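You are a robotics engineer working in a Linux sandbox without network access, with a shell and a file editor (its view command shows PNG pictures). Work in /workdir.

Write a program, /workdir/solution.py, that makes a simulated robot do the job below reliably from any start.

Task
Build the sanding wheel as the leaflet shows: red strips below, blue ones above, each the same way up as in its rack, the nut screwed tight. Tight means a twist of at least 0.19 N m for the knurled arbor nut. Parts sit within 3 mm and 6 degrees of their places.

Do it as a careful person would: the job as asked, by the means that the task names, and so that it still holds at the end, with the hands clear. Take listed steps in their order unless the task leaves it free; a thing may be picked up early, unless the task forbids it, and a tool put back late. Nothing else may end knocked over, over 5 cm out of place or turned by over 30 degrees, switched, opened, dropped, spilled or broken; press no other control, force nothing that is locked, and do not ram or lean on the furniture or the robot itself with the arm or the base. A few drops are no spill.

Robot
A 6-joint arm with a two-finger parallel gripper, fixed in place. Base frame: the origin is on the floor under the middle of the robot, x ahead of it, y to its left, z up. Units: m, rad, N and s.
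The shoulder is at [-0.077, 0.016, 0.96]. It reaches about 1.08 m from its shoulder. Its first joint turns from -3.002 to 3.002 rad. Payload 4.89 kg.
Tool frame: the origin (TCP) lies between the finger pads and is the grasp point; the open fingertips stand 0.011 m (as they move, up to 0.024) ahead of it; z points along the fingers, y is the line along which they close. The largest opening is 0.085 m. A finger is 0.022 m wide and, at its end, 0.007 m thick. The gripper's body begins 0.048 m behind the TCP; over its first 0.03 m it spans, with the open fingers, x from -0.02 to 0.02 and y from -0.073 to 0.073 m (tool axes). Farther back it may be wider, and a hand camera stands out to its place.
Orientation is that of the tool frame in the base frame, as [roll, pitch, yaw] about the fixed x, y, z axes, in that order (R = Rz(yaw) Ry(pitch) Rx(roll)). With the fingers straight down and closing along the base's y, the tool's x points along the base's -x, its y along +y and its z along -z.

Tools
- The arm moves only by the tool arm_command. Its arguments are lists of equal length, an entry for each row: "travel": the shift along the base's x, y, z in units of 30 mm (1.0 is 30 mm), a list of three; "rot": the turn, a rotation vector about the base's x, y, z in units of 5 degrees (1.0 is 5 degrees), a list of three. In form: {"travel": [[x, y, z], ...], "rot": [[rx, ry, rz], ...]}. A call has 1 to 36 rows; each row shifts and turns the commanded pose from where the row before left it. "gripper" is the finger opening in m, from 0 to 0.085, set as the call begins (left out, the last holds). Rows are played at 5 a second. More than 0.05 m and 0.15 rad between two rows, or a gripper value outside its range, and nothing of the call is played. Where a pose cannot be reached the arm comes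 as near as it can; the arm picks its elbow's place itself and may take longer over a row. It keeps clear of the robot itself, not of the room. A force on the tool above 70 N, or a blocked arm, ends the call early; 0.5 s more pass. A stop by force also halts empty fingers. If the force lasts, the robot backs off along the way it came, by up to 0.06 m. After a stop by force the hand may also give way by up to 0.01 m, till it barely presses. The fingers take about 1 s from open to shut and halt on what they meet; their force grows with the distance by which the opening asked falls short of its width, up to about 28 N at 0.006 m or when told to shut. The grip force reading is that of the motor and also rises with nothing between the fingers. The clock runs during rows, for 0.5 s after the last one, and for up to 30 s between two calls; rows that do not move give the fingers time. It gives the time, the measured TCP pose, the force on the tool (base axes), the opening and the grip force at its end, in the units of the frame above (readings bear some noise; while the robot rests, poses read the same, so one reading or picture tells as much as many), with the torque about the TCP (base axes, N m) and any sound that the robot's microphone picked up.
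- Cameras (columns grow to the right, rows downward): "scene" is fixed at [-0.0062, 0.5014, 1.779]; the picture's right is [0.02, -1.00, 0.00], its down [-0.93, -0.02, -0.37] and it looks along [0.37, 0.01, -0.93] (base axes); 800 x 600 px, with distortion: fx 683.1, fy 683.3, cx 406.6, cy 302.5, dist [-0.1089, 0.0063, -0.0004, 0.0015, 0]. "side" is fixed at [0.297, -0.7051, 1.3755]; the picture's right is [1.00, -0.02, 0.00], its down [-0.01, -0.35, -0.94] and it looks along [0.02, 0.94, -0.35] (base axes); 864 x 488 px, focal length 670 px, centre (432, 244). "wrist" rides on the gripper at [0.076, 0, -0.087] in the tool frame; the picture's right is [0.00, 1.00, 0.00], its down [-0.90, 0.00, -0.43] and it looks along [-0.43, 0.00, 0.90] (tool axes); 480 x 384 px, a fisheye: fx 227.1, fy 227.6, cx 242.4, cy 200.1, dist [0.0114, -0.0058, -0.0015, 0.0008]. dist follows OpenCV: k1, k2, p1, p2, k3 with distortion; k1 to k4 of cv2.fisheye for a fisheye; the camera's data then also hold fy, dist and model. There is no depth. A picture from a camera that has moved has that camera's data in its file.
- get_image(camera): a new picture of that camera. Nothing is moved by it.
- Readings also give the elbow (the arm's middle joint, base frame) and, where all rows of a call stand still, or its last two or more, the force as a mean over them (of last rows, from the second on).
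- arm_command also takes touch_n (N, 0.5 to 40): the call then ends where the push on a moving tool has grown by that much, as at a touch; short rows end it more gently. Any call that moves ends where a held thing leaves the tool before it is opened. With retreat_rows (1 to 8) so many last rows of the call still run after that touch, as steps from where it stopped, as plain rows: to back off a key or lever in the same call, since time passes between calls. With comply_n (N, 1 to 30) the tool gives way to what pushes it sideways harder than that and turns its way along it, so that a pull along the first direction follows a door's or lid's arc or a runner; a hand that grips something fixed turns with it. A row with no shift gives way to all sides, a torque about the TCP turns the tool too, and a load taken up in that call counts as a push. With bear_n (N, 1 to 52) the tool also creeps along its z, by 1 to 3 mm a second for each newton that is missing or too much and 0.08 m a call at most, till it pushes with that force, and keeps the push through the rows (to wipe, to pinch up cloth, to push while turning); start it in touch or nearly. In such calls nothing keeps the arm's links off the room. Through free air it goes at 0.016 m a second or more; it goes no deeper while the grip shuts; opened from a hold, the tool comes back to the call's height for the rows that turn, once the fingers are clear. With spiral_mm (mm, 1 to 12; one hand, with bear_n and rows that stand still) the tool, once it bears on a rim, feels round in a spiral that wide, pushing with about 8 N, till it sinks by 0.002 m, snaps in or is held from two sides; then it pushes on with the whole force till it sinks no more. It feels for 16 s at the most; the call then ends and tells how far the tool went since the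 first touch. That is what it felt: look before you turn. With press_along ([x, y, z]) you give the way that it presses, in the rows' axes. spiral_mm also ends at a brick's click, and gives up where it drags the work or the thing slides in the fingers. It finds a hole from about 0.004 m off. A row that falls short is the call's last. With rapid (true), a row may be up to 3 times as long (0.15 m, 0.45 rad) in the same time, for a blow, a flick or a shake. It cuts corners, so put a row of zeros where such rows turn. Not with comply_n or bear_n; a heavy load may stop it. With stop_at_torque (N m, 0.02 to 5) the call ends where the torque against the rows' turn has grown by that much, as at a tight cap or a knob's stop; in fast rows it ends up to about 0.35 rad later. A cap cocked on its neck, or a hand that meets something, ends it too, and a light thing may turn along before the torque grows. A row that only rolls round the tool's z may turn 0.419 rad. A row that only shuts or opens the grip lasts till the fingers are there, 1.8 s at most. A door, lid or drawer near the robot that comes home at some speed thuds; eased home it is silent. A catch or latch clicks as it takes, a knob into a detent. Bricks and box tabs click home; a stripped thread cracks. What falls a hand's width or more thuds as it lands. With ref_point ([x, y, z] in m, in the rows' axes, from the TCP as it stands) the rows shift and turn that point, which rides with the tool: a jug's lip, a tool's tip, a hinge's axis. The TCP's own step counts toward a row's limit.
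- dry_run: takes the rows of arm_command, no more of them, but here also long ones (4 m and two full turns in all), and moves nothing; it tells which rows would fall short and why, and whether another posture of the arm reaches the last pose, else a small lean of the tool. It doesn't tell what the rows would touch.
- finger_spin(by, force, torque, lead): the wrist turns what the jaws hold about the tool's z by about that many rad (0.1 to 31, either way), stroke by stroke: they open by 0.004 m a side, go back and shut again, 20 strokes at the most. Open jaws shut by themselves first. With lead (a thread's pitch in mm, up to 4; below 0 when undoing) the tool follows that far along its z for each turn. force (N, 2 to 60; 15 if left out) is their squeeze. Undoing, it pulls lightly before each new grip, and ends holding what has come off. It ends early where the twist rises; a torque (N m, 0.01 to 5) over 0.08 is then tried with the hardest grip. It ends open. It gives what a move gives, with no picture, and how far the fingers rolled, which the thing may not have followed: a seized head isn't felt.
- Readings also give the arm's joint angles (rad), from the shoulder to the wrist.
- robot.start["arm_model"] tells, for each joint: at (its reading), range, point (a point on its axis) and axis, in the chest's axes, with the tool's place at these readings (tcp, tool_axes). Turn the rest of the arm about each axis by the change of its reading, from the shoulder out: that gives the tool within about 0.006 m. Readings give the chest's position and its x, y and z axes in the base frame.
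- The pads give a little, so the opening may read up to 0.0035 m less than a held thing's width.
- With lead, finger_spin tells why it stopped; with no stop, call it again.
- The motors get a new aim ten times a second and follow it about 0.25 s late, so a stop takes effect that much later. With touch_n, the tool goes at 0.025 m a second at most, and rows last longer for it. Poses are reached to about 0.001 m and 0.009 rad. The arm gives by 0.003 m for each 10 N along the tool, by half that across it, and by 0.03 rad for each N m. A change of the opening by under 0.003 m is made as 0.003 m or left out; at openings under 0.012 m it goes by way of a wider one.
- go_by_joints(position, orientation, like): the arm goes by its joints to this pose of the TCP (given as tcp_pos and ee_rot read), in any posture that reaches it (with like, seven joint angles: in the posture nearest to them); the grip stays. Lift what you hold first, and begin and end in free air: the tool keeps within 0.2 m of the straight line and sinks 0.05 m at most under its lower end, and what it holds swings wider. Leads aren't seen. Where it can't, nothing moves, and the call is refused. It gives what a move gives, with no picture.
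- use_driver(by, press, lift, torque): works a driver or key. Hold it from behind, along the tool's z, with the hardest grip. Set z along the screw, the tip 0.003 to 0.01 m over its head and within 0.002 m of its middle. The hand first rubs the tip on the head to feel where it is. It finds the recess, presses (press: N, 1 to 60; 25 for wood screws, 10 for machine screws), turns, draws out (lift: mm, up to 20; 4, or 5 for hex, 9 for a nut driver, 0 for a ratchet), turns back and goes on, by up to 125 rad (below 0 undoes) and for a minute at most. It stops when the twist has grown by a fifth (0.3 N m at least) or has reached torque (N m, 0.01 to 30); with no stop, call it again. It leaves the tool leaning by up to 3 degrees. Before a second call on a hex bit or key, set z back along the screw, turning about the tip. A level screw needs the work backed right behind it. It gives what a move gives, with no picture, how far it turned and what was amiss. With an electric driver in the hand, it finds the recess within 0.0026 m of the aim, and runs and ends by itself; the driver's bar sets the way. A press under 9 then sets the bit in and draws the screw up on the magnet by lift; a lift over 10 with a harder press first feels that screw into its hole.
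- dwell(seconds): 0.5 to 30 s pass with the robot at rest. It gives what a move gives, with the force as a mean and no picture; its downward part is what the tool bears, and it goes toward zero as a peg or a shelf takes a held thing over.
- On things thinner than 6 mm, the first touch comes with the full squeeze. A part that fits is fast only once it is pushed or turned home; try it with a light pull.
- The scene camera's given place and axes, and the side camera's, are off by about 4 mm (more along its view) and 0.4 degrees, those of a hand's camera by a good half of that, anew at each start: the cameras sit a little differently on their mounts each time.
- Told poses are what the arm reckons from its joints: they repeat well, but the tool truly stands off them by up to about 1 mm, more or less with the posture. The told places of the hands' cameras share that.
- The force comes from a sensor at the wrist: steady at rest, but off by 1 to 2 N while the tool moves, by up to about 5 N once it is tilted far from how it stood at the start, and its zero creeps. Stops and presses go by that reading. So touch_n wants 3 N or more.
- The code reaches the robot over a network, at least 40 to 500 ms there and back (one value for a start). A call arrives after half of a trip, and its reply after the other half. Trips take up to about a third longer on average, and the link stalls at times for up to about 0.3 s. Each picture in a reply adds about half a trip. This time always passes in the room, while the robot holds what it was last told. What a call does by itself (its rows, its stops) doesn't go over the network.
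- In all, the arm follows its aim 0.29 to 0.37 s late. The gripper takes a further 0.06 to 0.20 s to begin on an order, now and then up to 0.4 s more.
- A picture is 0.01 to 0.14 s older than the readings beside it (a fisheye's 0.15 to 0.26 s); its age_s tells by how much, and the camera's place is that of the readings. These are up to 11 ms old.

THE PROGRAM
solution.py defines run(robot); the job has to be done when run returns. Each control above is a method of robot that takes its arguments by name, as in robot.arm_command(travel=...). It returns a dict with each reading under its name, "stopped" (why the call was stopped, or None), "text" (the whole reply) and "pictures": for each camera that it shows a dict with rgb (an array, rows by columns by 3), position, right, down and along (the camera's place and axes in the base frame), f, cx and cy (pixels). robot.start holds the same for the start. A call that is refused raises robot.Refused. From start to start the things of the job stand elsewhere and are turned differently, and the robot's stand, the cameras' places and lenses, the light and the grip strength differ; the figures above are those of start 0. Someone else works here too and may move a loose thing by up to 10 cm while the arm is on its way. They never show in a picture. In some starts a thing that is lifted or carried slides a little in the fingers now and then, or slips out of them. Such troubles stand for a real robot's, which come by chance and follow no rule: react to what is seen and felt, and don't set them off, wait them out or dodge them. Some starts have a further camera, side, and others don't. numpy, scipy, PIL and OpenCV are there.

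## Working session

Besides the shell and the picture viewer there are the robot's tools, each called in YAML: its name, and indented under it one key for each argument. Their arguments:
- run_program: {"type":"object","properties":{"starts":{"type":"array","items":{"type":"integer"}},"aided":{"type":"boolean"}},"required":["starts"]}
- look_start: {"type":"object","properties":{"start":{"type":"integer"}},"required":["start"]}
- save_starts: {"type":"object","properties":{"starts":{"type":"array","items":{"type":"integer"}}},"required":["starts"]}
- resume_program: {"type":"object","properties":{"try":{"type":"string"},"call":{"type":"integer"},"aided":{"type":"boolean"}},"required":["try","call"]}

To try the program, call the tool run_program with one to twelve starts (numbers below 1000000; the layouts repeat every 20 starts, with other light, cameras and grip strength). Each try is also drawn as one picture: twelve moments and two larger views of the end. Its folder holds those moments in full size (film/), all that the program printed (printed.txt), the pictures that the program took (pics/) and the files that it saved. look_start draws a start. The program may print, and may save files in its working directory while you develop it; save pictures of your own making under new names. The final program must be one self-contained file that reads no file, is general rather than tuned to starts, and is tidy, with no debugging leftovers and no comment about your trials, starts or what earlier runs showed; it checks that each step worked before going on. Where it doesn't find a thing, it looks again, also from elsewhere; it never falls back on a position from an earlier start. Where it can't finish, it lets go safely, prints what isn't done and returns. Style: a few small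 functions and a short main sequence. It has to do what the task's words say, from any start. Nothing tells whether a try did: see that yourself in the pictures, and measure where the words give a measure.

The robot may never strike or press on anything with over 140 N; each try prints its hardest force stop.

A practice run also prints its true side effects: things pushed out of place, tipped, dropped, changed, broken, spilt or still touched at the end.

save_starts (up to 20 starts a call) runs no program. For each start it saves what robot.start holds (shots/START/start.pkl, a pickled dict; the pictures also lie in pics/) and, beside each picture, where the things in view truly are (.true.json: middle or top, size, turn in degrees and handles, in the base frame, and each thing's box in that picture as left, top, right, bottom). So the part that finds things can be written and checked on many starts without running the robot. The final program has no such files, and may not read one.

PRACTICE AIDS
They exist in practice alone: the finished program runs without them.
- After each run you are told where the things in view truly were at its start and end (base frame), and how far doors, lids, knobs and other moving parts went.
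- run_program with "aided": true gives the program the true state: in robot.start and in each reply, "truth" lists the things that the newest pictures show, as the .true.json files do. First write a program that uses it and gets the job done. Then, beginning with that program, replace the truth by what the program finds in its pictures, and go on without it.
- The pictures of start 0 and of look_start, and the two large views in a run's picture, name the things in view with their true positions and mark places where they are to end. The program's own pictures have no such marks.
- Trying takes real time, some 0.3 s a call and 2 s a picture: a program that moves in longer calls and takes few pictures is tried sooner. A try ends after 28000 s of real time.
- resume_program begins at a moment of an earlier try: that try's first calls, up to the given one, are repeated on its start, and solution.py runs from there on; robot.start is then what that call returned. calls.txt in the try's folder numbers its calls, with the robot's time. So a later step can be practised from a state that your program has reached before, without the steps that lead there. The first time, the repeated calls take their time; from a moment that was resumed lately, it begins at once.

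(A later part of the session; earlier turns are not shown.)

View /workdir/v/a.png

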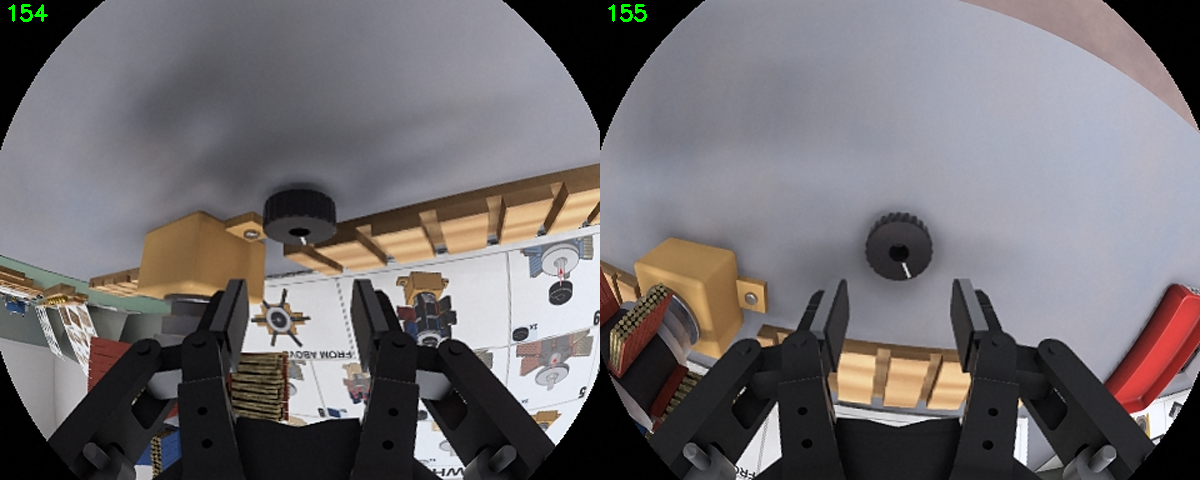

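```bash
cd /workdir && ls && wc -l src/* && cat src/a_core.py src/a_match.py
```

```text
__pycache__
an.sh
arbors.pkl
body.py
build.sh
cols.pkl
dev.py
devlib.py
drop.py
e1.py
e2.py
e3.py
ed.py
exp.py
exp_head.py
fitdev.py
geo.py
lib.py
m1.py
mkdrop.sh
mkexp.py
nt.sh
old016.py
over.pkl
pics
runs
shots
solution.py
src
src_021
src_025
st.pkl
start0
t1.py
t10.py
t11.py
t12.py
t13.py
t14.py
t15.py
t16.py
t17.py
t18.py
t19.py
t2.py
t20.py
t21.py
t22.py
t23.py
t24.py
t25.py
t26.py
t27.py
t28.py
t29.py
t3.py
t30.py
t31.py
t32.py
t33.py
t34.py
t35.py
t36.py
t37.py
t38.py
t39.py
t4.py
t40.py
t41.py
t5.py
t6.py
t7.py
t8.py
t9.py
truth.py
v
vw.py
  327 src/a_core.py
  123 src/a_match.py
  102 src/b_arm.py
  140 src/c_find.py
  145 src/d_room.py
  135 src/e_bench.py
  340 src/f_moves.py
 1312 total
"""Builds the sanding wheel: disc, hub, six red strips, disc, hub, six blue strips, disc, nut.

Poses are 4 x 4 matrices in the base frame. A part's frame lies in its top face, z up.
"""
import collections
import contextlib
import functools
import itertools
from dataclasses import dataclass

import cv2
import numpy as np
from scipy import ndimage
from scipy.spatial.transform import Rotation

MM, DEG = 1e-3, np.pi / 180

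# Sizes of the kit.
TABLE = 0.740
COLLAR, HEX_TOP, STUD_TOP = 0.8103, 0.902, 0.927
RADIUS = {"disc": 28 * MM, "hub": 28 * MM, "nut": 17.5 * MM}
HEIGHT = {"disc": 8 * MM, "hub": 36 * MM, "nut": 18.5 * MM, "red": 34.5 * MM, "blue": 34.5 * MM}
POCKET = (17.55 * MM, 22.3 * MM)
STRIP_LENGTH = {"red": 50 * MM, "blue": 36 * MM}
STRIP_WIDTH, SPINE, SLOT = 8 * MM, 18 * MM, 17.9 * MM
RACK_FLOOR, RACK_PITCH = 0.746, 38 * MM
KIT_REACH = 0.44  # farther than this to either side of the arbor stand the things of other jobs
TILT = {"disc": 35, "hub": 35, "nut": 0, "red": 0, "blue": 0}  # degrees; keeps the palm off the stud
PAD_PLACE = {0: 0, 12: 3.5 * MM, 24: -5 * MM, 35: -7.7 * MM}  # where a ring lies across the pads at each tilt
SLACK = 13 * MM  # how much wider than a part the fingers open
SEATED = {"disc": 3 * MM, "hub": 3 * MM, "red": 3 * MM, "blue": 3 * MM, "nut": 12 * MM}  # the nut: on its thread
PITCH, TIGHT = 1.25, 0.32  # mm and N m
LEAFLET_WIDTH, LEAFLET_LENGTH, LEAFLET_SLOPE = 0.42, 0.30, 60 * DEG


class Trouble(Exception):
    """A step did not work."""


@dataclass(eq=False)
class Thing:
    kind: str
    pose: np.ndarray

    @property
    def middle(self):
        return (self.pose @ middle_of(self.kind))[:3, 3]

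    @property
    def upright(self):
        return self.pose[2, 2] > np.cos(5 * DEG)


# ---------------------------------------------------------------- geometry

def pose(position=(0, 0, 0), turn=(0, 0, 0)):
    T = np.eye(4)
    T[:3, :3] = Rotation.from_rotvec(turn).as_matrix()
    T[:3, 3] = position
    return T


def flat(x, y, z, yaw=0.0):
    return pose((x, y, z), (0, 0, yaw))


def downward(position, heading, tilt=0.0):
    """Tool pose with the camera's side toward heading; tilt leans the hand away from there."""
    return flat(*position, heading) @ pose(turn=(np.pi, 0, 0)) @ pose(turn=(0, tilt, 0))


def raised(T, rise):
    return pose((0, 0, rise)) @ T


def at_height(T, z):
    return raised(T, z - T[2, 3])


def inv(T):
    return np.linalg.inv(T)


def apply(T, points):
    return np.asarray(points) @ T[:3, :3].T + T[:3, 3]


def yaw_of(T):
    return np.arctan2(T[1, 0], T[0, 0])


def turn_between(A, B):
    return Rotation.from_matrix(B[:3, :3] @ A[:3, :3].T).as_rotvec()


def wrap(angle, period=2 * np.pi):
    return (angle + period / 2) % period - period / 2


def unit(angle):
    return np.array([np.cos(angle), np.sin(angle), 0.0])


def apart(A, B):
    return np.hypot(*(A[:2, 3] - B[:2, 3]))


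# ---------------------------------------------------------------- pictures

def camera_pose(data):
    u, _, vt = np.linalg.svd(np.column_stack([data["right"], data["down"], data["along"]]))
    T = pose(data["position"])
    T[:3, :3] = u @ vt
    return T


class Picture:
    def __init__(self, data, correction=np.eye(4)):
        self.data = data
        self.rgb = data["rgb"].astype(np.float32)
        self.camera = camera_pose(data) @ correction
        self.layers = {}

    def project(self, points, camera=None):
        x, y, z = np.moveaxis(apply(inv(self.camera if camera is None else camera), points), -1, 0)
        data, k = self.data, self.data.get("dist", np.zeros(5))
        if data.get("model") == "fisheye":
            r = np.hypot(x, y) + 1e-12
            t = np.arctan2(r, z)
            s = t * np.polyval([k[3], k[2], k[1], k[0], 1], t * t) / r
            a, b, seen = x * s, y * s, t < 60 * DEG
        else:
            x, y = x / np.maximum(z, MM), y / np.maximum(z, MM)
            r2 = x * x + y * y
            s = np.polyval([k[4], k[1], k[0], 1], r2)
            a = x * s + 2 * k[2] * x * y + k[3] * (r2 + 2 * x * x)
            b = y * s + k[2] * (r2 + 2 * y * y) + 2 * k[3] * x * y
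            seen = r2 < 1.2
        pixels = np.stack([data["f"] * a + data["cx"], data.get("fy", data["f"]) * b + data["cy"]], -1)
        return np.where(seen[..., None], pixels - 0.5, -1000.0)

    def rays(self):
        """The direction of sight of every second pixel of the wrist camera."""
        data, (height, width) = self.data, self.rgb.shape[:2]
        lens = np.array([[data["f"], 0, data["cx"]], [0, data["fy"], data["cy"]], [0, 0, 1]])
        pixels = np.ascontiguousarray(np.mgrid[1.0:width:2, 1.0:height:2].T)
        rays = np.insert(cv2.fisheye.undistortPoints(pixels, lens, np.array(data["dist"])), 2, 1, axis=2)
        return rays / np.linalg.norm(rays, axis=2, keepdims=True) @ self.camera[:3, :3].T

    def layer(self, name):
        """The picture as a map of one quality, with channels last."""
        if name not in self.layers:
            r, g, b = np.moveaxis(self.rgb, -1, 0)
            value = {"rgb": lambda: self.rgb,
                     "linear": lambda: 400 * (self.rgb / 255) ** 2.2,
                     "log": lambda: 60 * np.log(self.rgb.mean(2) + 12),
                     "yellow": lambda: 250 * (g - b) / (g + b + 30),
                     "red": lambda: 250 * (r - g - np.maximum(g - b, 0)) / (r + g + 30),
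                     "blue": lambda: 200 * (b - r) / (b + r + 30)}[name]()
            self.layers[name] = np.ascontiguousarray(np.atleast_3d(value), np.float32)
        return self.layers[name]

    def sample(self, name, pixels):
        u, v = np.moveaxis(pixels.astype(np.float32), -1, 0)
        return np.atleast_3d(cv2.remap(self.layer(name), u, v, cv2.INTER_CUBIC, borderValue=(np.nan,) * 3))


# ---------------------------------------------------------------- outlines of the parts
# An outline is a list of (layer, edges); each row of edges is a point and the edge's direction.

def line(a, b, count):
    a, b = np.array(a, float) * MM, np.array(b, float) * MM
    t = 0.1 + 0.8 * (np.arange(count)[:, None] + 0.5) / count
    return np.hstack([a + t * (b - a), np.tile((b - a) / np.linalg.norm(b - a), (count, 1))])


def arc(radius, z, count, first=0.0, last=2 * np.pi):
    t = first + (np.arange(count) + 0.5) / count * (last - first)
    c, s = np.cos(t), np.sin(t)
    return np.column_stack([radius * MM * c, radius * MM * s, 0 * t + z * MM, -s, c, 0 * t])


def moved(T, edges):
    return np.hstack([apply(T, edges[:, :3]), edges[:, 3:] @ T[:3, :3].T])


def around(edges, count):
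    return np.vstack([moved(flat(0, 0, 0, 2 * np.pi * k / count), edges) for k in range(count)])


def unhidden(edges, eye, radius, low, high):
    """The edges that an upright cylinder on the z axis (sizes in mm) does not hide from the eye."""
    rays = eye - edges[:, :3]
    z = np.linspace(low, high, 40)[:, None] * MM
    t = (z - edges[:, 2]) / rays[:, 2]
    inside = np.hypot(edges[:, 0] + t * rays[:, 0], edges[:, 1] + t * rays[:, 1]) < radius * MM
    return edges[~(inside & (t > 0)).any(0)]


def facing(edges, eye):
    """How far the eye stands outside the upright wall under each edge (anticlockwise edges)."""
    return ((eye - edges[:, :3])[:, :2] * edges[:, [4, 3]] * [1, -1]).sum(1)


def arbor_outline(eye):
    """The arbor's frame lies on the table, x along the lugs of its block."""
    collar, top = (COLLAR - TABLE) / MM, (HEX_TOP - TABLE) / MM
    block, rim = around(line((31.8, -31.8, 42), (31.8, 31.8, 42), 14), 4), arc(22.8, collar, 48)
    lugs = around(np.vstack([line((53.7, -11.8, 7), (53.7, 11.8, 7), 6), line((53.7, 11.8, 7), (32, 11.8, 7), 6),
                             line((32, -11.8, 7), (53.7, -11.8, 7), 6)]), 2)
    low = np.vstack([block[facing(block, eye) < 5 * MM], unhidden(lugs, eye, 35, 8, 42)])
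    low = np.vstack([unhidden(low, eye, 24.5, 43, collar), rim[facing(rim, eye) < 8 * MM]])
    low = unhidden(unhidden(low, eye, 11, collar, top), eye, 7.5, top, 187)
    if np.hypot(*eye[:2]) < 30 * MM:
        return [("rgb", low)]
    foot = around(line((8, -4.6, collar), (8, 4.6, collar), 4), 6)
    front = facing(foot, eye)[::4] > 0
    corners = around(line((8, 4.6, collar), (8, 4.6, top), 16), 6)[np.repeat(front != np.roll(front, -1), 16)]
    tip = arc(4, (STUD_TOP - TABLE) / MM, 16)
    return [("rgb", np.vstack([low, foot[facing(foot, eye) > 10 * MM], corners, tip]))]


def disc_outline(eye):
    top, bottom = arc(27.9, 0, 60), arc(27.9, -8, 60)
    return [("rgb", np.vstack([top[facing(top, eye) < 10 * MM], bottom[facing(top, eye) > 50 * MM], arc(9.5, 0, 30)]))]


def nut_outline(eye):
    top = arc(17.4, 0, 48)
    return [("log", np.vstack([top[facing(top, eye) < 10 * MM], arc(5.15, 0, 20)]))]


def silhouette(kind):
    def outline(eye):
        top, bottom = arc(RADIUS[kind] / MM, 0, 48), arc(RADIUS[kind] / MM, -HEIGHT[kind] / MM, 48)
        return [("log", np.vstack([top[facing(top, eye) < 0], bottom[facing(top, eye) > 0]]))]
    return outline


def pocket_edges():
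    a, b = POCKET[0] / MM, POCKET[1] / MM
    return np.vstack([line((a, -5.3, 0), (a, -2.5, 0), 2), line((a, 2.5, 0), (a, 5.3, 0), 2),
                      line((a, 5.3, 0), (b, 5.3, 0), 3), line((b, -5.3, 0), (a, -5.3, 0), 3),
                      line((b, 5.3, 0), (b, 2.6, 0), 2), line((b, -2.6, 0), (b, -5.3, 0), 2),
                      line((b, 2.6, 0), (27.8, 2.6, 0), 3), line((27.8, -2.6, 0), (b, -2.6, 0), 3)])


def hub_outline(eye):
    """The hub's x axis runs through a slot and a flat of its bore."""
    rim = around(arc(27.85, 0, 10, 0.16, np.pi / 3 - 0.16), 6)
    bore = around(line((9.1, -4.5, 0), (9.1, 4.5, 0), 4), 6)
    return [("log", np.vstack([rim[facing(rim, eye) < 5 * MM], around(pocket_edges(), 6), bore]))]


def strip_outline(colour, layer):
    """A strip's frame lies on top of the end of its head, x toward the flap."""
    face = np.vstack([line((0, -4, -34), (0, 4, -34), 10)] + [line((0, y, -34), (0, y, 0), 10) for y in (-4, 4)])
    spine = np.vstack([line((18, -1.5, 0), (18, 1.5, 0), 8)] + [line((11, y, 0), (18, y, 0), 3) for y in (-4, 4)])
    return lambda eye: [(layer, face), (colour, spine)]


OUTLINE = {"disc": disc_outline, "hub": hub_outline, "nut": nut_outline,
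           "red": strip_outline("red", "red"), "blue": strip_outline("blue", "blue")}


# ---------------------------------------------------------------- fitting outlines to pictures

def find_edges(picture, layer, edges, reach):
    """For each edge: the nearest strong step across it in the picture, its normal and a weight."""
    pixels = picture.project(edges[:, :3])
    along = picture.project(edges[:, :3] + edges[:, 3:] * 0.1 * MM) - pixels
    along /= np.linalg.norm(along, axis=1, keepdims=True) + 1e-9
    normal = along[:, ::-1] * [-1, 1]
    s = np.arange(-reach - 1, reach + 1.01, 0.25)
    across = pixels[:, None] + s[:, None] * normal[:, None]
    profile = sum(picture.sample(layer, across + k * along[:, None]) for k in (-0.7, 0, 0.7)) / 3
    step, s = np.nan_to_num(np.linalg.norm(profile[:, 4:] - profile[:, :-4], axis=2)), s[2:-2]
    before, here, after = step[:, :-4], step[:, 2:-2], step[:, 4:]
    peak = (here >= step[:, 1:-3]) & (here >= step[:, 3:-1]) & (here > before) & (here > after)
    best = np.argmax(peak * here * np.exp(-0.5 * (s[2:-2] / reach) ** 2), axis=1)
    a, b, c, peak = (v[np.arange(len(best)), best] for v in (before, here, after, peak))
    shift = s[best + 2] + 0.25 * np.clip((a - c) / np.minimum(a - 2 * b + c, -1e-6), -2, 2)
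    return pixels + shift[:, None] * normal, normal, peak * np.clip((b - 2) / 16, 0, 1)


def fit(pictures, outline, T, spread, reaches=(5, 3, 2, 1.5), camera_spread=(0,) * 6):
    """Moves the pose T till the outline lies on the pictures' edges.

    spread: how far T may be off, along (mm) and about (degrees) its axes; camera_spread likewise
    for the camera. Returns the pose, the share of the outline that was seen, and the camera's shift.
    """
    scale = np.r_[spread, camera_spread] * np.tile([MM] * 3 + [DEG] * 3, 2)
    free, x = np.flatnonzero(scale), np.zeros(12)
    cameras = [picture.camera for picture in pictures]

    def poses(x):
        v = x * scale
        return T @ pose(v[:3], v[3:6]), pose(v[6:9], v[9:])

    def misses(x):
        part, shift = poses(x)
        return np.concatenate([((p.project(apply(part, e[:, :3]), c @ shift) - found) * normal).sum(1)
                               for p, c, e, found, normal, _ in marks])

    for reach in reaches:
        (part, shift), marks = poses(x), []
        for picture, camera in zip(pictures, cameras):
            picture.camera = camera @ shift
            for layer, edges in outline(apply(inv(part), picture.camera[:3, 3])):
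                if len(edges):
                    marks.append((picture, camera, edges) + find_edges(picture, layer, moved(part, edges), reach))
        strength = np.concatenate([mark[-1] for mark in marks])
        slope = np.column_stack([(misses(x + 1e-3 * np.eye(12)[i]) - misses(x)) / 1e-3 for i in free])
        slope[np.abs(slope).max(1) > 1e4] = 0
        miss = misses(x)
        for _ in range(8):
            weight = strength / (1 + (miss / (reach / 4)) ** 2) / 0.6 ** 2
            change = -np.linalg.solve(slope.T * weight @ slope + np.eye(len(free)), slope.T * weight @ miss + x[free])
            x[free] += change
            miss = miss + slope @ change
    part, shift = poses(x)
    return part, float(np.mean((strength > 0.2) & (np.abs(miss) < 0.7))), shift


def best_of(pictures, outline, guesses, spread, reaches=(4, 2.5, 1.5)):
    fits = [fit(pictures, outline, T, spread, reaches)[:2] for T in guesses]
    return max(fits, key=lambda result: result[1], default=(None, 0.0))


# ---------------------------------------------------------------- matching the faces of the parts

def size_of(kind):
    length, width = (2 * RADIUS[kind],) * 2 if kind in RADIUS else (STRIP_LENGTH[kind], STRIP_WIDTH)
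    return np.array([length, width, HEIGHT[kind]])


def middle_of(kind):
    return pose((STRIP_LENGTH.get(kind, 0) / 2, 0, -HEIGHT[kind] / 2))


def points_of(thing):
    """Points round the top and the bottom of a thing."""
    if thing.kind in RADIUS:
        top = arc(RADIUS[thing.kind] / MM, 0, 16, -np.pi / 16, 31 * np.pi / 16)[:, :3]
    else:
        top = np.array([(x, y, 0) for x in np.linspace(0, STRIP_LENGTH[thing.kind], 4) for y in (-4 * MM, 4 * MM)])
    return apply(thing.pose, np.vstack([top, top - (0, 0, HEIGHT[thing.kind])]))


@functools.cache
def rests(kind):
    """The ways in which a part can lie on the level z = 0, the nearest to upright first."""
    turns = [(0, 0, 0), (90, 0, 0), (-90, 0, 0), (0, -90, 0), (0, 90, 0), (180, 0, 0)]
    turns = {"disc": turns[::5], "hub": turns[::5] + turns[1:2], "nut": turns[:2]}.get(kind, turns)
    poses = [pose(turn=np.multiply(turn, DEG)) @ inv(middle_of(kind)) for turn in turns]
    return [raised(T, -points_of(Thing(kind, T))[:, 2].min()) for T in poses]


@functools.cache
def skin(kind):
    """Points on a part's faces, from its middle; their normals times their areas; which of them are not bristles."""
    cells, size = np.arange(1, 61)[:, None] * (0.8192, 0.6710, 0.5497) % 1 - 0.5, size_of(kind)
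    if kind in RADIUS:
        ways = np.array([unit(2 * np.pi * share) for share in cells[:, 0]])
        faces = [(ways * np.sqrt(0.56 + 0.88 * cells[:, 1:2]) / 2 + (0, 0, side / 2), 0 * ways + (0, 0, 0.7 * side))
                 for side in (-1, 1)] + [(ways / 2 + cells * (0, 0, 1), np.pi * ways)]
    else:
        faces = [(np.where(normal, normal / 2, cells), 0 * cells + normal) for normal in np.vstack([np.eye(3), -np.eye(3)])]
    points, normals = (np.vstack(column) for column in zip(*faces))
    body = ((points[:, 0] + 0.5) * size[0] < SPINE) | (normals[:, 1] < 0) | (kind in RADIUS)
    plain = body | (points[:, 1] > -0.25)  # the edge of the backing blurs into the bristles
    return (points * size)[plain], (normals * size.prod() / size / len(cells))[plain], body[plain]


def evidence(picture, kind, table):
    """For each pixel, up to 1: how much it looks like bristles, and like the body of this kind of part."""
    r, g, b = np.moveaxis(np.log(cv2.GaussianBlur(picture.rgb, (0, 0), 0.7) / table + 0.05), -1, 0)
    redder, yellower = r - g, g - b
    bristles = np.min([yellower - 0.15, 0.43 * yellower - 0.065 * g - redder, redder + 0.05, 0.25 - g], axis=0) / 0.035
    if kind in RADIUS:
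        body = np.minimum(g / 0.08 - 2.5 if kind == "disc" else -g / 0.15 - 2.3, 3 - np.hypot(redder, yellower) / 0.06)
    else:
        body = (redder - 0.4 * yellower - 0.3 if kind == "red" else -yellower - 0.15) / 0.08
    return np.clip(np.dstack([bristles, body]), -0.7, 1).astype(np.float32)


def agreement(picture, maps, kind, middles):
    """For each pose of the part's middle: the solid angle that looks like it less that which does not; and its whole.

    maps: the evidence, and how far the sight is free. What is hidden counts a little against the pose.
    """
    points, areas, body = skin(kind)
    turns = np.swapaxes(middles[:, :3, :3], 1, 2)
    points = points @ turns + middles[:, None, :3, 3]
    rays = picture.camera[:3, 3] - points
    distances, seen = np.linalg.norm(rays, axis=2), cv2.remap(maps, np.float32(picture.project(points)), None, cv2.INTER_LINEAR)
    hidden = distances > seen[..., 2] + 0.004
    angles = np.maximum((areas @ turns * rays).sum(2), 0) / distances ** 3 * np.where(hidden, 0.1, 1)
    return np.array([(angles * np.where(hidden, -0.5, np.where(body, seen[..., 1], seen[..., 0]))).sum(1), angles.sum(1)])


def match(views, kind, guesses, spread, count=300, rounds=9):
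    """Tries poses round the guesses, ever nearer to the best ones, against views of (picture, maps).

    spread: mm along and degrees about the base axes. Returns the pose, its agreement (up to 1) and its score.
    """
    random, middles = np.random.default_rng(0), np.array(guesses) @ middle_of(kind)
    for k in range(rounds):
        steps = random.normal(size=(count, 6)) * spread * np.repeat([MM, DEG], 3) * 0.68 ** k
        trials = random.choice(middles, count)
        trials[:, :3, :3] = Rotation.from_rotvec(steps[:, 3:]).as_matrix() @ trials[:, :3, :3]
        trials[:, :3, 3] += steps[:, :3]
        trials[:, 2, 3] = np.maximum(trials[:, 2, 3], TABLE - (trials[:, 2, :3] @ skin(kind)[0].T).min(1))
        middles = np.vstack([middles, trials])
        score, whole = sum(agreement(picture, maps, kind, middles) for picture, maps in views)
        best = np.argsort(-score)[:count // 20]
        middles = middles[best]
    return middles[0] @ inv(middle_of(kind)), score[best[0]] / (whole[best[0]] + 1e-9), score[best[0]]


def neck_shade(picture, T):
    """How much darker than its spine the neck of a strip looks."""
    y = 4 * np.sign(apply(inv(T), picture.camera[:3, 3])[1])
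    lines = np.stack([apply(T, line((x, y, -34), (x, y, 0), 12)[:, :3]) for x in (7.5, 14.5)])
    return np.clip(np.nan_to_num(np.diff(picture.sample("log", picture.project(lines)).mean((1, 2)))[0] / 60), -0.2, 0.2)


def how_it_lies(views, kind, point):
    """The thing that lies near the point in any way, or None; to lie level is the likelier."""
    fits, yaws, pictures = [], np.arange(0, 360, 30) * DEG, [picture for picture, _ in views]
    for rest in rests(kind):
        for odds, z, spread in ((1.14, TABLE, (10, 10, 0, 0, 0, 15)), (1.07, point[2] - 0.01, (9, 9, 9, 0, 0, 15)),
                                (1, point[2] - 0.01, (9, 9, 9, 20, 20, 15))):
            T, share, score = match(views, kind, [flat(*point[:2], max(z, TABLE), yaw) @ rest for yaw in yaws], spread)
            fits.append((odds * score, share, T))
    _, share, T = max(fits, key=lambda entry: entry[0])
    note("fits", T, [round(1e3 * f[0]) for f in fits])  #dbg
    if kind not in RADIUS:
        turned = [T @ middle_of(kind) @ pose(turn=(0, k * np.pi / 2, 0)) @ inv(middle_of(kind)) for k in range(4)]
        fits = [match(views, kind, [T], (1, 1, 0, 0, 0, 1), rounds=4) for T in turned]
        note("necks", [(round(1e3 * f[2]), round(float(np.mean([neck_shade(p, f[0]) for p in pictures])), 2)) for f in fits])  #dbg
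        T, share, _ = max(fits, key=lambda entry: entry[2] * (1 + np.mean([neck_shade(p, entry[0]) for p in pictures])))
    elif T[2, 2] < 0:
        T = T @ pose((0, 0, -HEIGHT[kind]), (np.pi, 0, 0))
    if kind == "disc":
        T, share, _ = fit(pictures, disc_outline, T, (3, 3, 3, 6, 6, 0))
    note("lies", kind, share, T)  #dbg
    if T[2, 2] > np.cos(7 * DEG):
        T = flat(*(T @ middle_of(kind))[:3, 3], yaw_of(T)) @ inv(middle_of(kind))
    return Thing(kind, T) if share > 0.4 else None
```

```bash
cd /workdir && cat src/b_arm.py src/c_find.py
```

```text
# ---------------------------------------------------------------- the arm

def fingertip(width):
    """How far the fingertips stand ahead of the TCP at this opening."""
    return 0.011 + 0.935 * (np.sqrt(0.0571 ** 2 - (width / 2 - 0.0049) ** 2) - 0.043)


def base_and_roll(T):
    """The angles of the arm's first and last joints at this tool pose."""
    x, y, _ = T[:3, 3] - 0.242 * T[:3, 2] - (0.06, 0, 0)
    base = np.arctan2(y, x) - np.arcsin(min(1, 0.134 / np.hypot(x, y)))
    link = np.cross(unit(base + np.pi / 2), T[:3, 2])
    return base, np.arctan2(np.cross(link, T[:3, 0]) @ T[:3, 2], link @ T[:3, 0])


def sweep(start, end):
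    """Poses from start to end, turning the way round that the last joint allows."""
    rough = np.subtract(*np.subtract(base_and_roll(end), base_and_roll(start)))
    spin = rough + wrap(yaw_of(end) - yaw_of(start) - rough)
    lean = turn_between(inv(end) @ flat(0, 0, 0, spin) @ start, np.eye(4))
    offset = end[:3, 3] - start[:3, 3]
    count = int(max(np.linalg.norm(offset) / 0.04, np.hypot(spin, np.linalg.norm(lean)) / 0.13) + 1)
    poses = [flat(0, 0, 0, s * spin) @ start @ pose(turn=s * lean) for s in np.linspace(0, 1, count + 1)]
    for k, T in enumerate(poses):
        T[:3, 3] = start[:3, 3] + offset * k / count
    return poses


def rows_along(poses):
    return np.array([np.r_[B[:3, 3] - A[:3, 3], turn_between(A, B)] for A, B in zip(poses, poses[1:])])


def as_arguments(rows):
    return {"travel": (rows[:, :3] / 0.03).tolist(), "rot": (rows[:, 3:] / (5 * DEG)).tolist()}


class Arm:
    STEP = np.repeat([MM, DEG / 2], 3)  # the arm takes its aim in these steps

    def __init__(self, robot):
        self.robot, self.reply = robot, robot.start
        tool = pose(self.reply["tcp_pos"])
        tool[:3, :3] = Rotation.from_matrix(np.transpose(self.reply["arm_model"]["tool_axes"])).as_matrix()
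        self.mount = inv(tool) @ camera_pose(self.reply["pictures"]["wrist"])
        self.correction = np.eye(4)
        self.held = None  # a thing with its pose in the tool frame

    @property
    def tool(self):
        T = pose(self.reply["tcp_pos"])
        T[:3, :3] = Rotation.from_euler("xyz", self.reply["ee_rot"]).as_matrix()
        return T

    @property
    def carried(self):
        return self.tool @ self.held.pose

    @property
    def width(self):
        return self.reply["width"]

    def look(self, camera="wrist"):
        reply = self.robot.get_image(camera=camera)
        data = reply["pictures"][camera]
        picture = Picture(data, self.correction if camera == "wrist" else np.eye(4))
        picture.tool, picture.opening = camera_pose(data) @ inv(self.mount), self.width
        keep(self, picture, reply)  #dbg
        return picture

    def play(self, rows, rest=2, **options):
        """Plays rows of (shift, turn); tells whether they ran to their end."""
        rows = np.vstack([np.reshape(rows, (-1, 6)), np.zeros((rest, 6))])
        for first in range(0, len(rows), 36):
            self.reply = self.robot.arm_command(**as_arguments(rows[first:first + 36]), **options)
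            trace(self)  #dbg
            if self.held and self.width < span(self.held.kind, self.held.pose) - 0.005:
                kind, self.held = self.held.kind, None
                raise Trouble(f"the {kind} part is not in the fingers")
            if self.reply["stopped"] or "out of reach" in self.reply["text"]:
                return False
        return True

    def reaches(self, poses):
        rows = rows_along([poses[round(k)] for k in np.linspace(0, len(poses) - 1, min(len(poses), 37))])
        return "every row is in reach" in self.robot.dry_run(**as_arguments(rows))["text"]

    def move(self, change, step=0.03, **options):
        """Shifts and turns by whole steps, along a straight line."""
        change = np.round(change / self.STEP) * self.STEP
        count = int(max(np.linalg.norm(change[:3]) / step, np.linalg.norm(change[3:]) / 0.13) + 0.999) or 1
        return self.play([change / count] * count, **options)

    def go(self, target, **options):
        return self.move(rows_along([self.tool, target])[0], **options)

    def rise(self, height, **options):
        return self.move(np.r_[0, 0, height, 0, 0, 0], **options)

    def grip(self, width):
        self.play([], rest=3, gripper=width)


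# ---------------------------------------------------------------- finding things on the table

class TopView:
    """A picture laid onto level planes, on a grid round the origin of a frame."""

    def __init__(self, picture, frame, half_x=0.45, half_y=0.3, step=2 * MM):
        self.picture, self.frame, self.step = picture, frame, step
        x, y = np.meshgrid(np.arange(-half_x, half_x, step), np.arange(-half_y, half_y, step))
        self.points = apply(frame, np.stack([x, y, 0 * x], -1))

    def at(self, layer, z):
        self.points[..., 2] = z
        return self.picture.sample(layer, self.picture.project(self.points))[..., 0]

    def correlate(self, view, samples, yaw=0.0):
        """Sums the view under samples (x, y, weight), laid at each cell in turn."""
        cells = np.round(apply(flat(0, 0, 0, yaw), samples * [1, 1, 0])[:, :2] / self.step).astype(int)
        size = np.abs(cells).max()
        kernel = np.zeros((2 * size + 1,) * 2, np.float32)
        np.add.at(kernel, (cells[:, 1] + size, cells[:, 0] + size), samples[:, 2])
        return cv2.filter2D(view, -1, kernel, borderType=cv2.BORDER_REPLICATE)

    def peaks(self, scores, z, yaws, least, count):
        """The best (score, pose) in a stack of score maps, one map for each yaw."""
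        score = scores.max(0)
        tops = np.argwhere((score == ndimage.maximum_filter(score, int(0.04 / self.step) | 1)) & (score > least))
        tops = sorted(map(tuple, tops), key=lambda cell: -score[cell])[:count]
        return [(score[i, j], flat(*self.points[i, j, :2], z, yaw_of(self.frame) + yaws[np.argmax(scores[:, i, j])]))
                for i, j in tops]

    def match(self, layer, parts, yaws, least, count=1, limits=(None, None)):
        """Looks for a pattern of (height, samples) parts; its poses are given at the first height."""
        views = [self.at(layer, z) for z, _ in parts]
        views = [np.clip(np.where(np.isnan(view), 0, view - np.nanmedian(view)), *limits) for view in views]
        scores = np.array([sum(self.correlate(view, samples, yaw) for view, (_, samples) in zip(views, parts))
                           for yaw in yaws])
        return [T for _, T in self.peaks(scores, parts[0][0], yaws, least, count)]

    def circles(self, z, radius, count):
        """(score, pose) of the places round which the edges at this height best follow a circle."""
        gy, gx = np.nan_to_num(np.gradient(cv2.GaussianBlur(self.at("log", z), (0, 0), 0.6)))
        norm, t = gx * gx + gy * gy + 1.5 ** 2, np.linspace(0, 2 * np.pi, 96, endpoint=False)
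        score = sum(self.correlate(field / norm, np.column_stack([radius * np.cos(t), radius * np.sin(t), wave / len(t)]))
                    for field, wave in ((gx * gx - gy * gy, np.cos(2 * t)), (2 * gx * gy, np.sin(2 * t))))
        return self.peaks(score[None], z, [0], 0.5, count)


def patch(x0, x1, y0, y1, weight):
    """Samples over a rectangle (mm) whose weights add up to weight."""
    x, y = np.meshgrid(np.linspace(x0, x1, int(x1 - x0) // 2 + 1), np.linspace(y0, y1, int(y1 - y0) // 2 + 1))
    return np.column_stack([x.ravel() * MM, y.ravel() * MM, np.full(x.size, weight / x.size)])


def find_arbor(picture, frame):
    """The arbor's pose with y away from the robot, or None."""
    top = patch(-30, 30, -30, 30, 1)
    top = top[np.hypot(top[:, 0], top[:, 1]) > 27 * MM]
    top[:, 2] = 0.7 / len(top)
    lugs = [patch(40, 52, -10, 10, 0.15), patch(-52, -40, -10, 10, 0.15)]
    gaps = [patch(x, x + 10, y, y + 12, -0.125) for x in (-52, 42) for y in (-30, 18)]
    pattern = [(TABLE + 0.042, top), (TABLE + 0.007, np.vstack(lugs + gaps)), (COLLAR, patch(-14, 14, -14, 14, -0.5))]
    guesses = TopView(picture, frame).match("yellow", pattern, np.arange(-90, 90, 10) * DEG, least=5, count=3)
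    guesses = [flat(*T[:2, 3], TABLE, yaw_of(T)) for T in guesses]
    arbor, seen = best_of([picture], arbor_outline, guesses, (4, 4, 0, 0, 0, 6))
    return arbor if seen > 0.6 else None


def find_rack(pictures, arbor, colour):
    """The poses of the six strips that stand in a row, from the picture that shows them most from above."""
    offsets, top = (np.arange(6) - 2.5) * RACK_PITCH, RACK_FLOOR + HEIGHT[colour]
    comb = np.vstack([patch(0, 18, y - 3, y + 3, 1 / 6) for y in offsets / MM]
                     + [patch(20, 34, y - 1, y + 3, -1 / 12) for y in offsets / MM]
                     + [patch(1, 17, y + 15, y + 23, -1 / 5) for y in offsets[:5] / MM])
    found = [(apart(rack, picture.camera), rack) for picture in pictures for rack in
             TopView(picture, arbor).match(colour, [(top, comb)], np.arange(44, 137, 1.5) * DEG, 12, limits=(0, 60))]
    return [min(found, key=lambda entry: entry[0])[1] @ flat(0, y, 0) for y in offsets] if found else []


def leaflet_outline(eye):
    """The leaflet's frame lies in the middle of its foot, y toward its back."""
    x, (y, z) = LEAFLET_WIDTH / 2 / MM, unit(LEAFLET_SLOPE)[:2] * LEAFLET_LENGTH / MM
    return [("log", np.vstack([line((-x, 0, 2), (x, 0, 2), 40), line((-x, 0, 2), (-x, y, z), 30),
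                               line((x, 0, 2), (x, y, z), 30)]))]


def find_leaflet(picture, arbor):
    x = LEAFLET_WIDTH / 2 / MM
    pattern = [(TABLE, np.vstack([patch(-x, x, 2, 10, 1), patch(-x, x, -10, -2, -1)]))]
    for rise in (10, 40, 70, 100):
        y = rise / np.tan(LEAFLET_SLOPE)
        sides = [patch(s * (x + d) - 4, s * (x + d) + 4, y - 4, y + 4, -np.sign(d) / 8) for s in (-1, 1) for d in (-6, 6)]
        pattern.append((TABLE + rise * MM, np.vstack(sides)))
    guesses = TopView(picture, arbor, step=3 * MM).match("log", pattern, np.arange(-24, 25, 2) * DEG, least=10,
                                                         limits=(-10, 40))
    leaflet, seen = best_of([picture], leaflet_outline, guesses, (8, 8, 0, 0, 0, 2), (4, 3, 2))
    return leaflet if seen > 0.4 else None


def find_tray(picture, arbor):
    """The least and greatest x and y, in the arbor's frame, of each wide red thing."""
    view = TopView(picture, arbor, half_x=0.6, step=4 * MM)
    blobs, count = ndimage.label(ndimage.binary_opening(view.at("red", TABLE + 0.02) > 40, iterations=8))
    areas = [apply(inv(arbor), view.points[blobs == k + 1]) for k in range(count)]
    return [np.column_stack([area.min(0) - 0.012, area.max(0) + 0.012])[:2].ravel() for area in areas]


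def on_circles(picture, layer, T, radii):
    points = np.stack([apply(T, arc(radius / MM, 0, 36)[:, :3]) for radius in radii])
    return np.nan_to_num(picture.sample(layer, picture.project(points)))


def find_rings(picture, frame, half_x, half_y):
    """Discs, hubs and nuts that lie on the table, as (score, thing)."""
    view, found = TopView(picture, frame, half_x, half_y), []
    for kind, radius in RADIUS.items():
        for roundness, T in view.circles(TABLE + HEIGHT[kind], radius, 8):
            shade = (np.median(on_circles(picture, "log", T, [0.5 * radius, 0.85 * radius]))
                     - np.median(on_circles(picture, "log", T, [radius + 0.012])))
            if (shade > -12) == (kind == "disc"):
                T, seen, _ = fit([picture], silhouette(kind), T, (4, 4, 0, 0, 0, 0), (5, 3, 1.5))
                found.append((roundness + seen, Thing(kind, T)))
    return [(score, thing) for score, thing in found if score > 1]


def refit(view, thing):
    """The exact pose of a thing that lies about where it is thought to, or None."""
    kind, T = thing.kind, thing.pose
    if not thing.upright:
        T, seen, _ = match([view], kind, [T], (2, 2, 0, 0, 0, 2))
    elif kind in RADIUS:
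        T = match([view], kind, [T], (4, 4, 0, 0, 0, 0))[0]
        guesses = [G @ flat(0, 0, 0, yaw * DEG) for G in (thing.pose, T) for yaw in range(0, 60 if kind == "hub" else 1, 15)]
        T, seen = best_of(view[:1], OUTLINE[kind], guesses, (5, 5, 0, 0, 0, 8 * (kind == "hub")), (7, 4, 2.5, 1.5))
    else:
        T, seen, _ = match([view], kind, [T], (5, 5, 0, 0, 0, 0))
        T = fit(view[:1], OUTLINE[kind], T, (2, 2, 0, 0, 0, 1), (3, 2, 1.5))[0]
    note("refit", kind, seen, inv(thing.pose) @ T)  #dbg
    return T if seen > 0.45 else None
```

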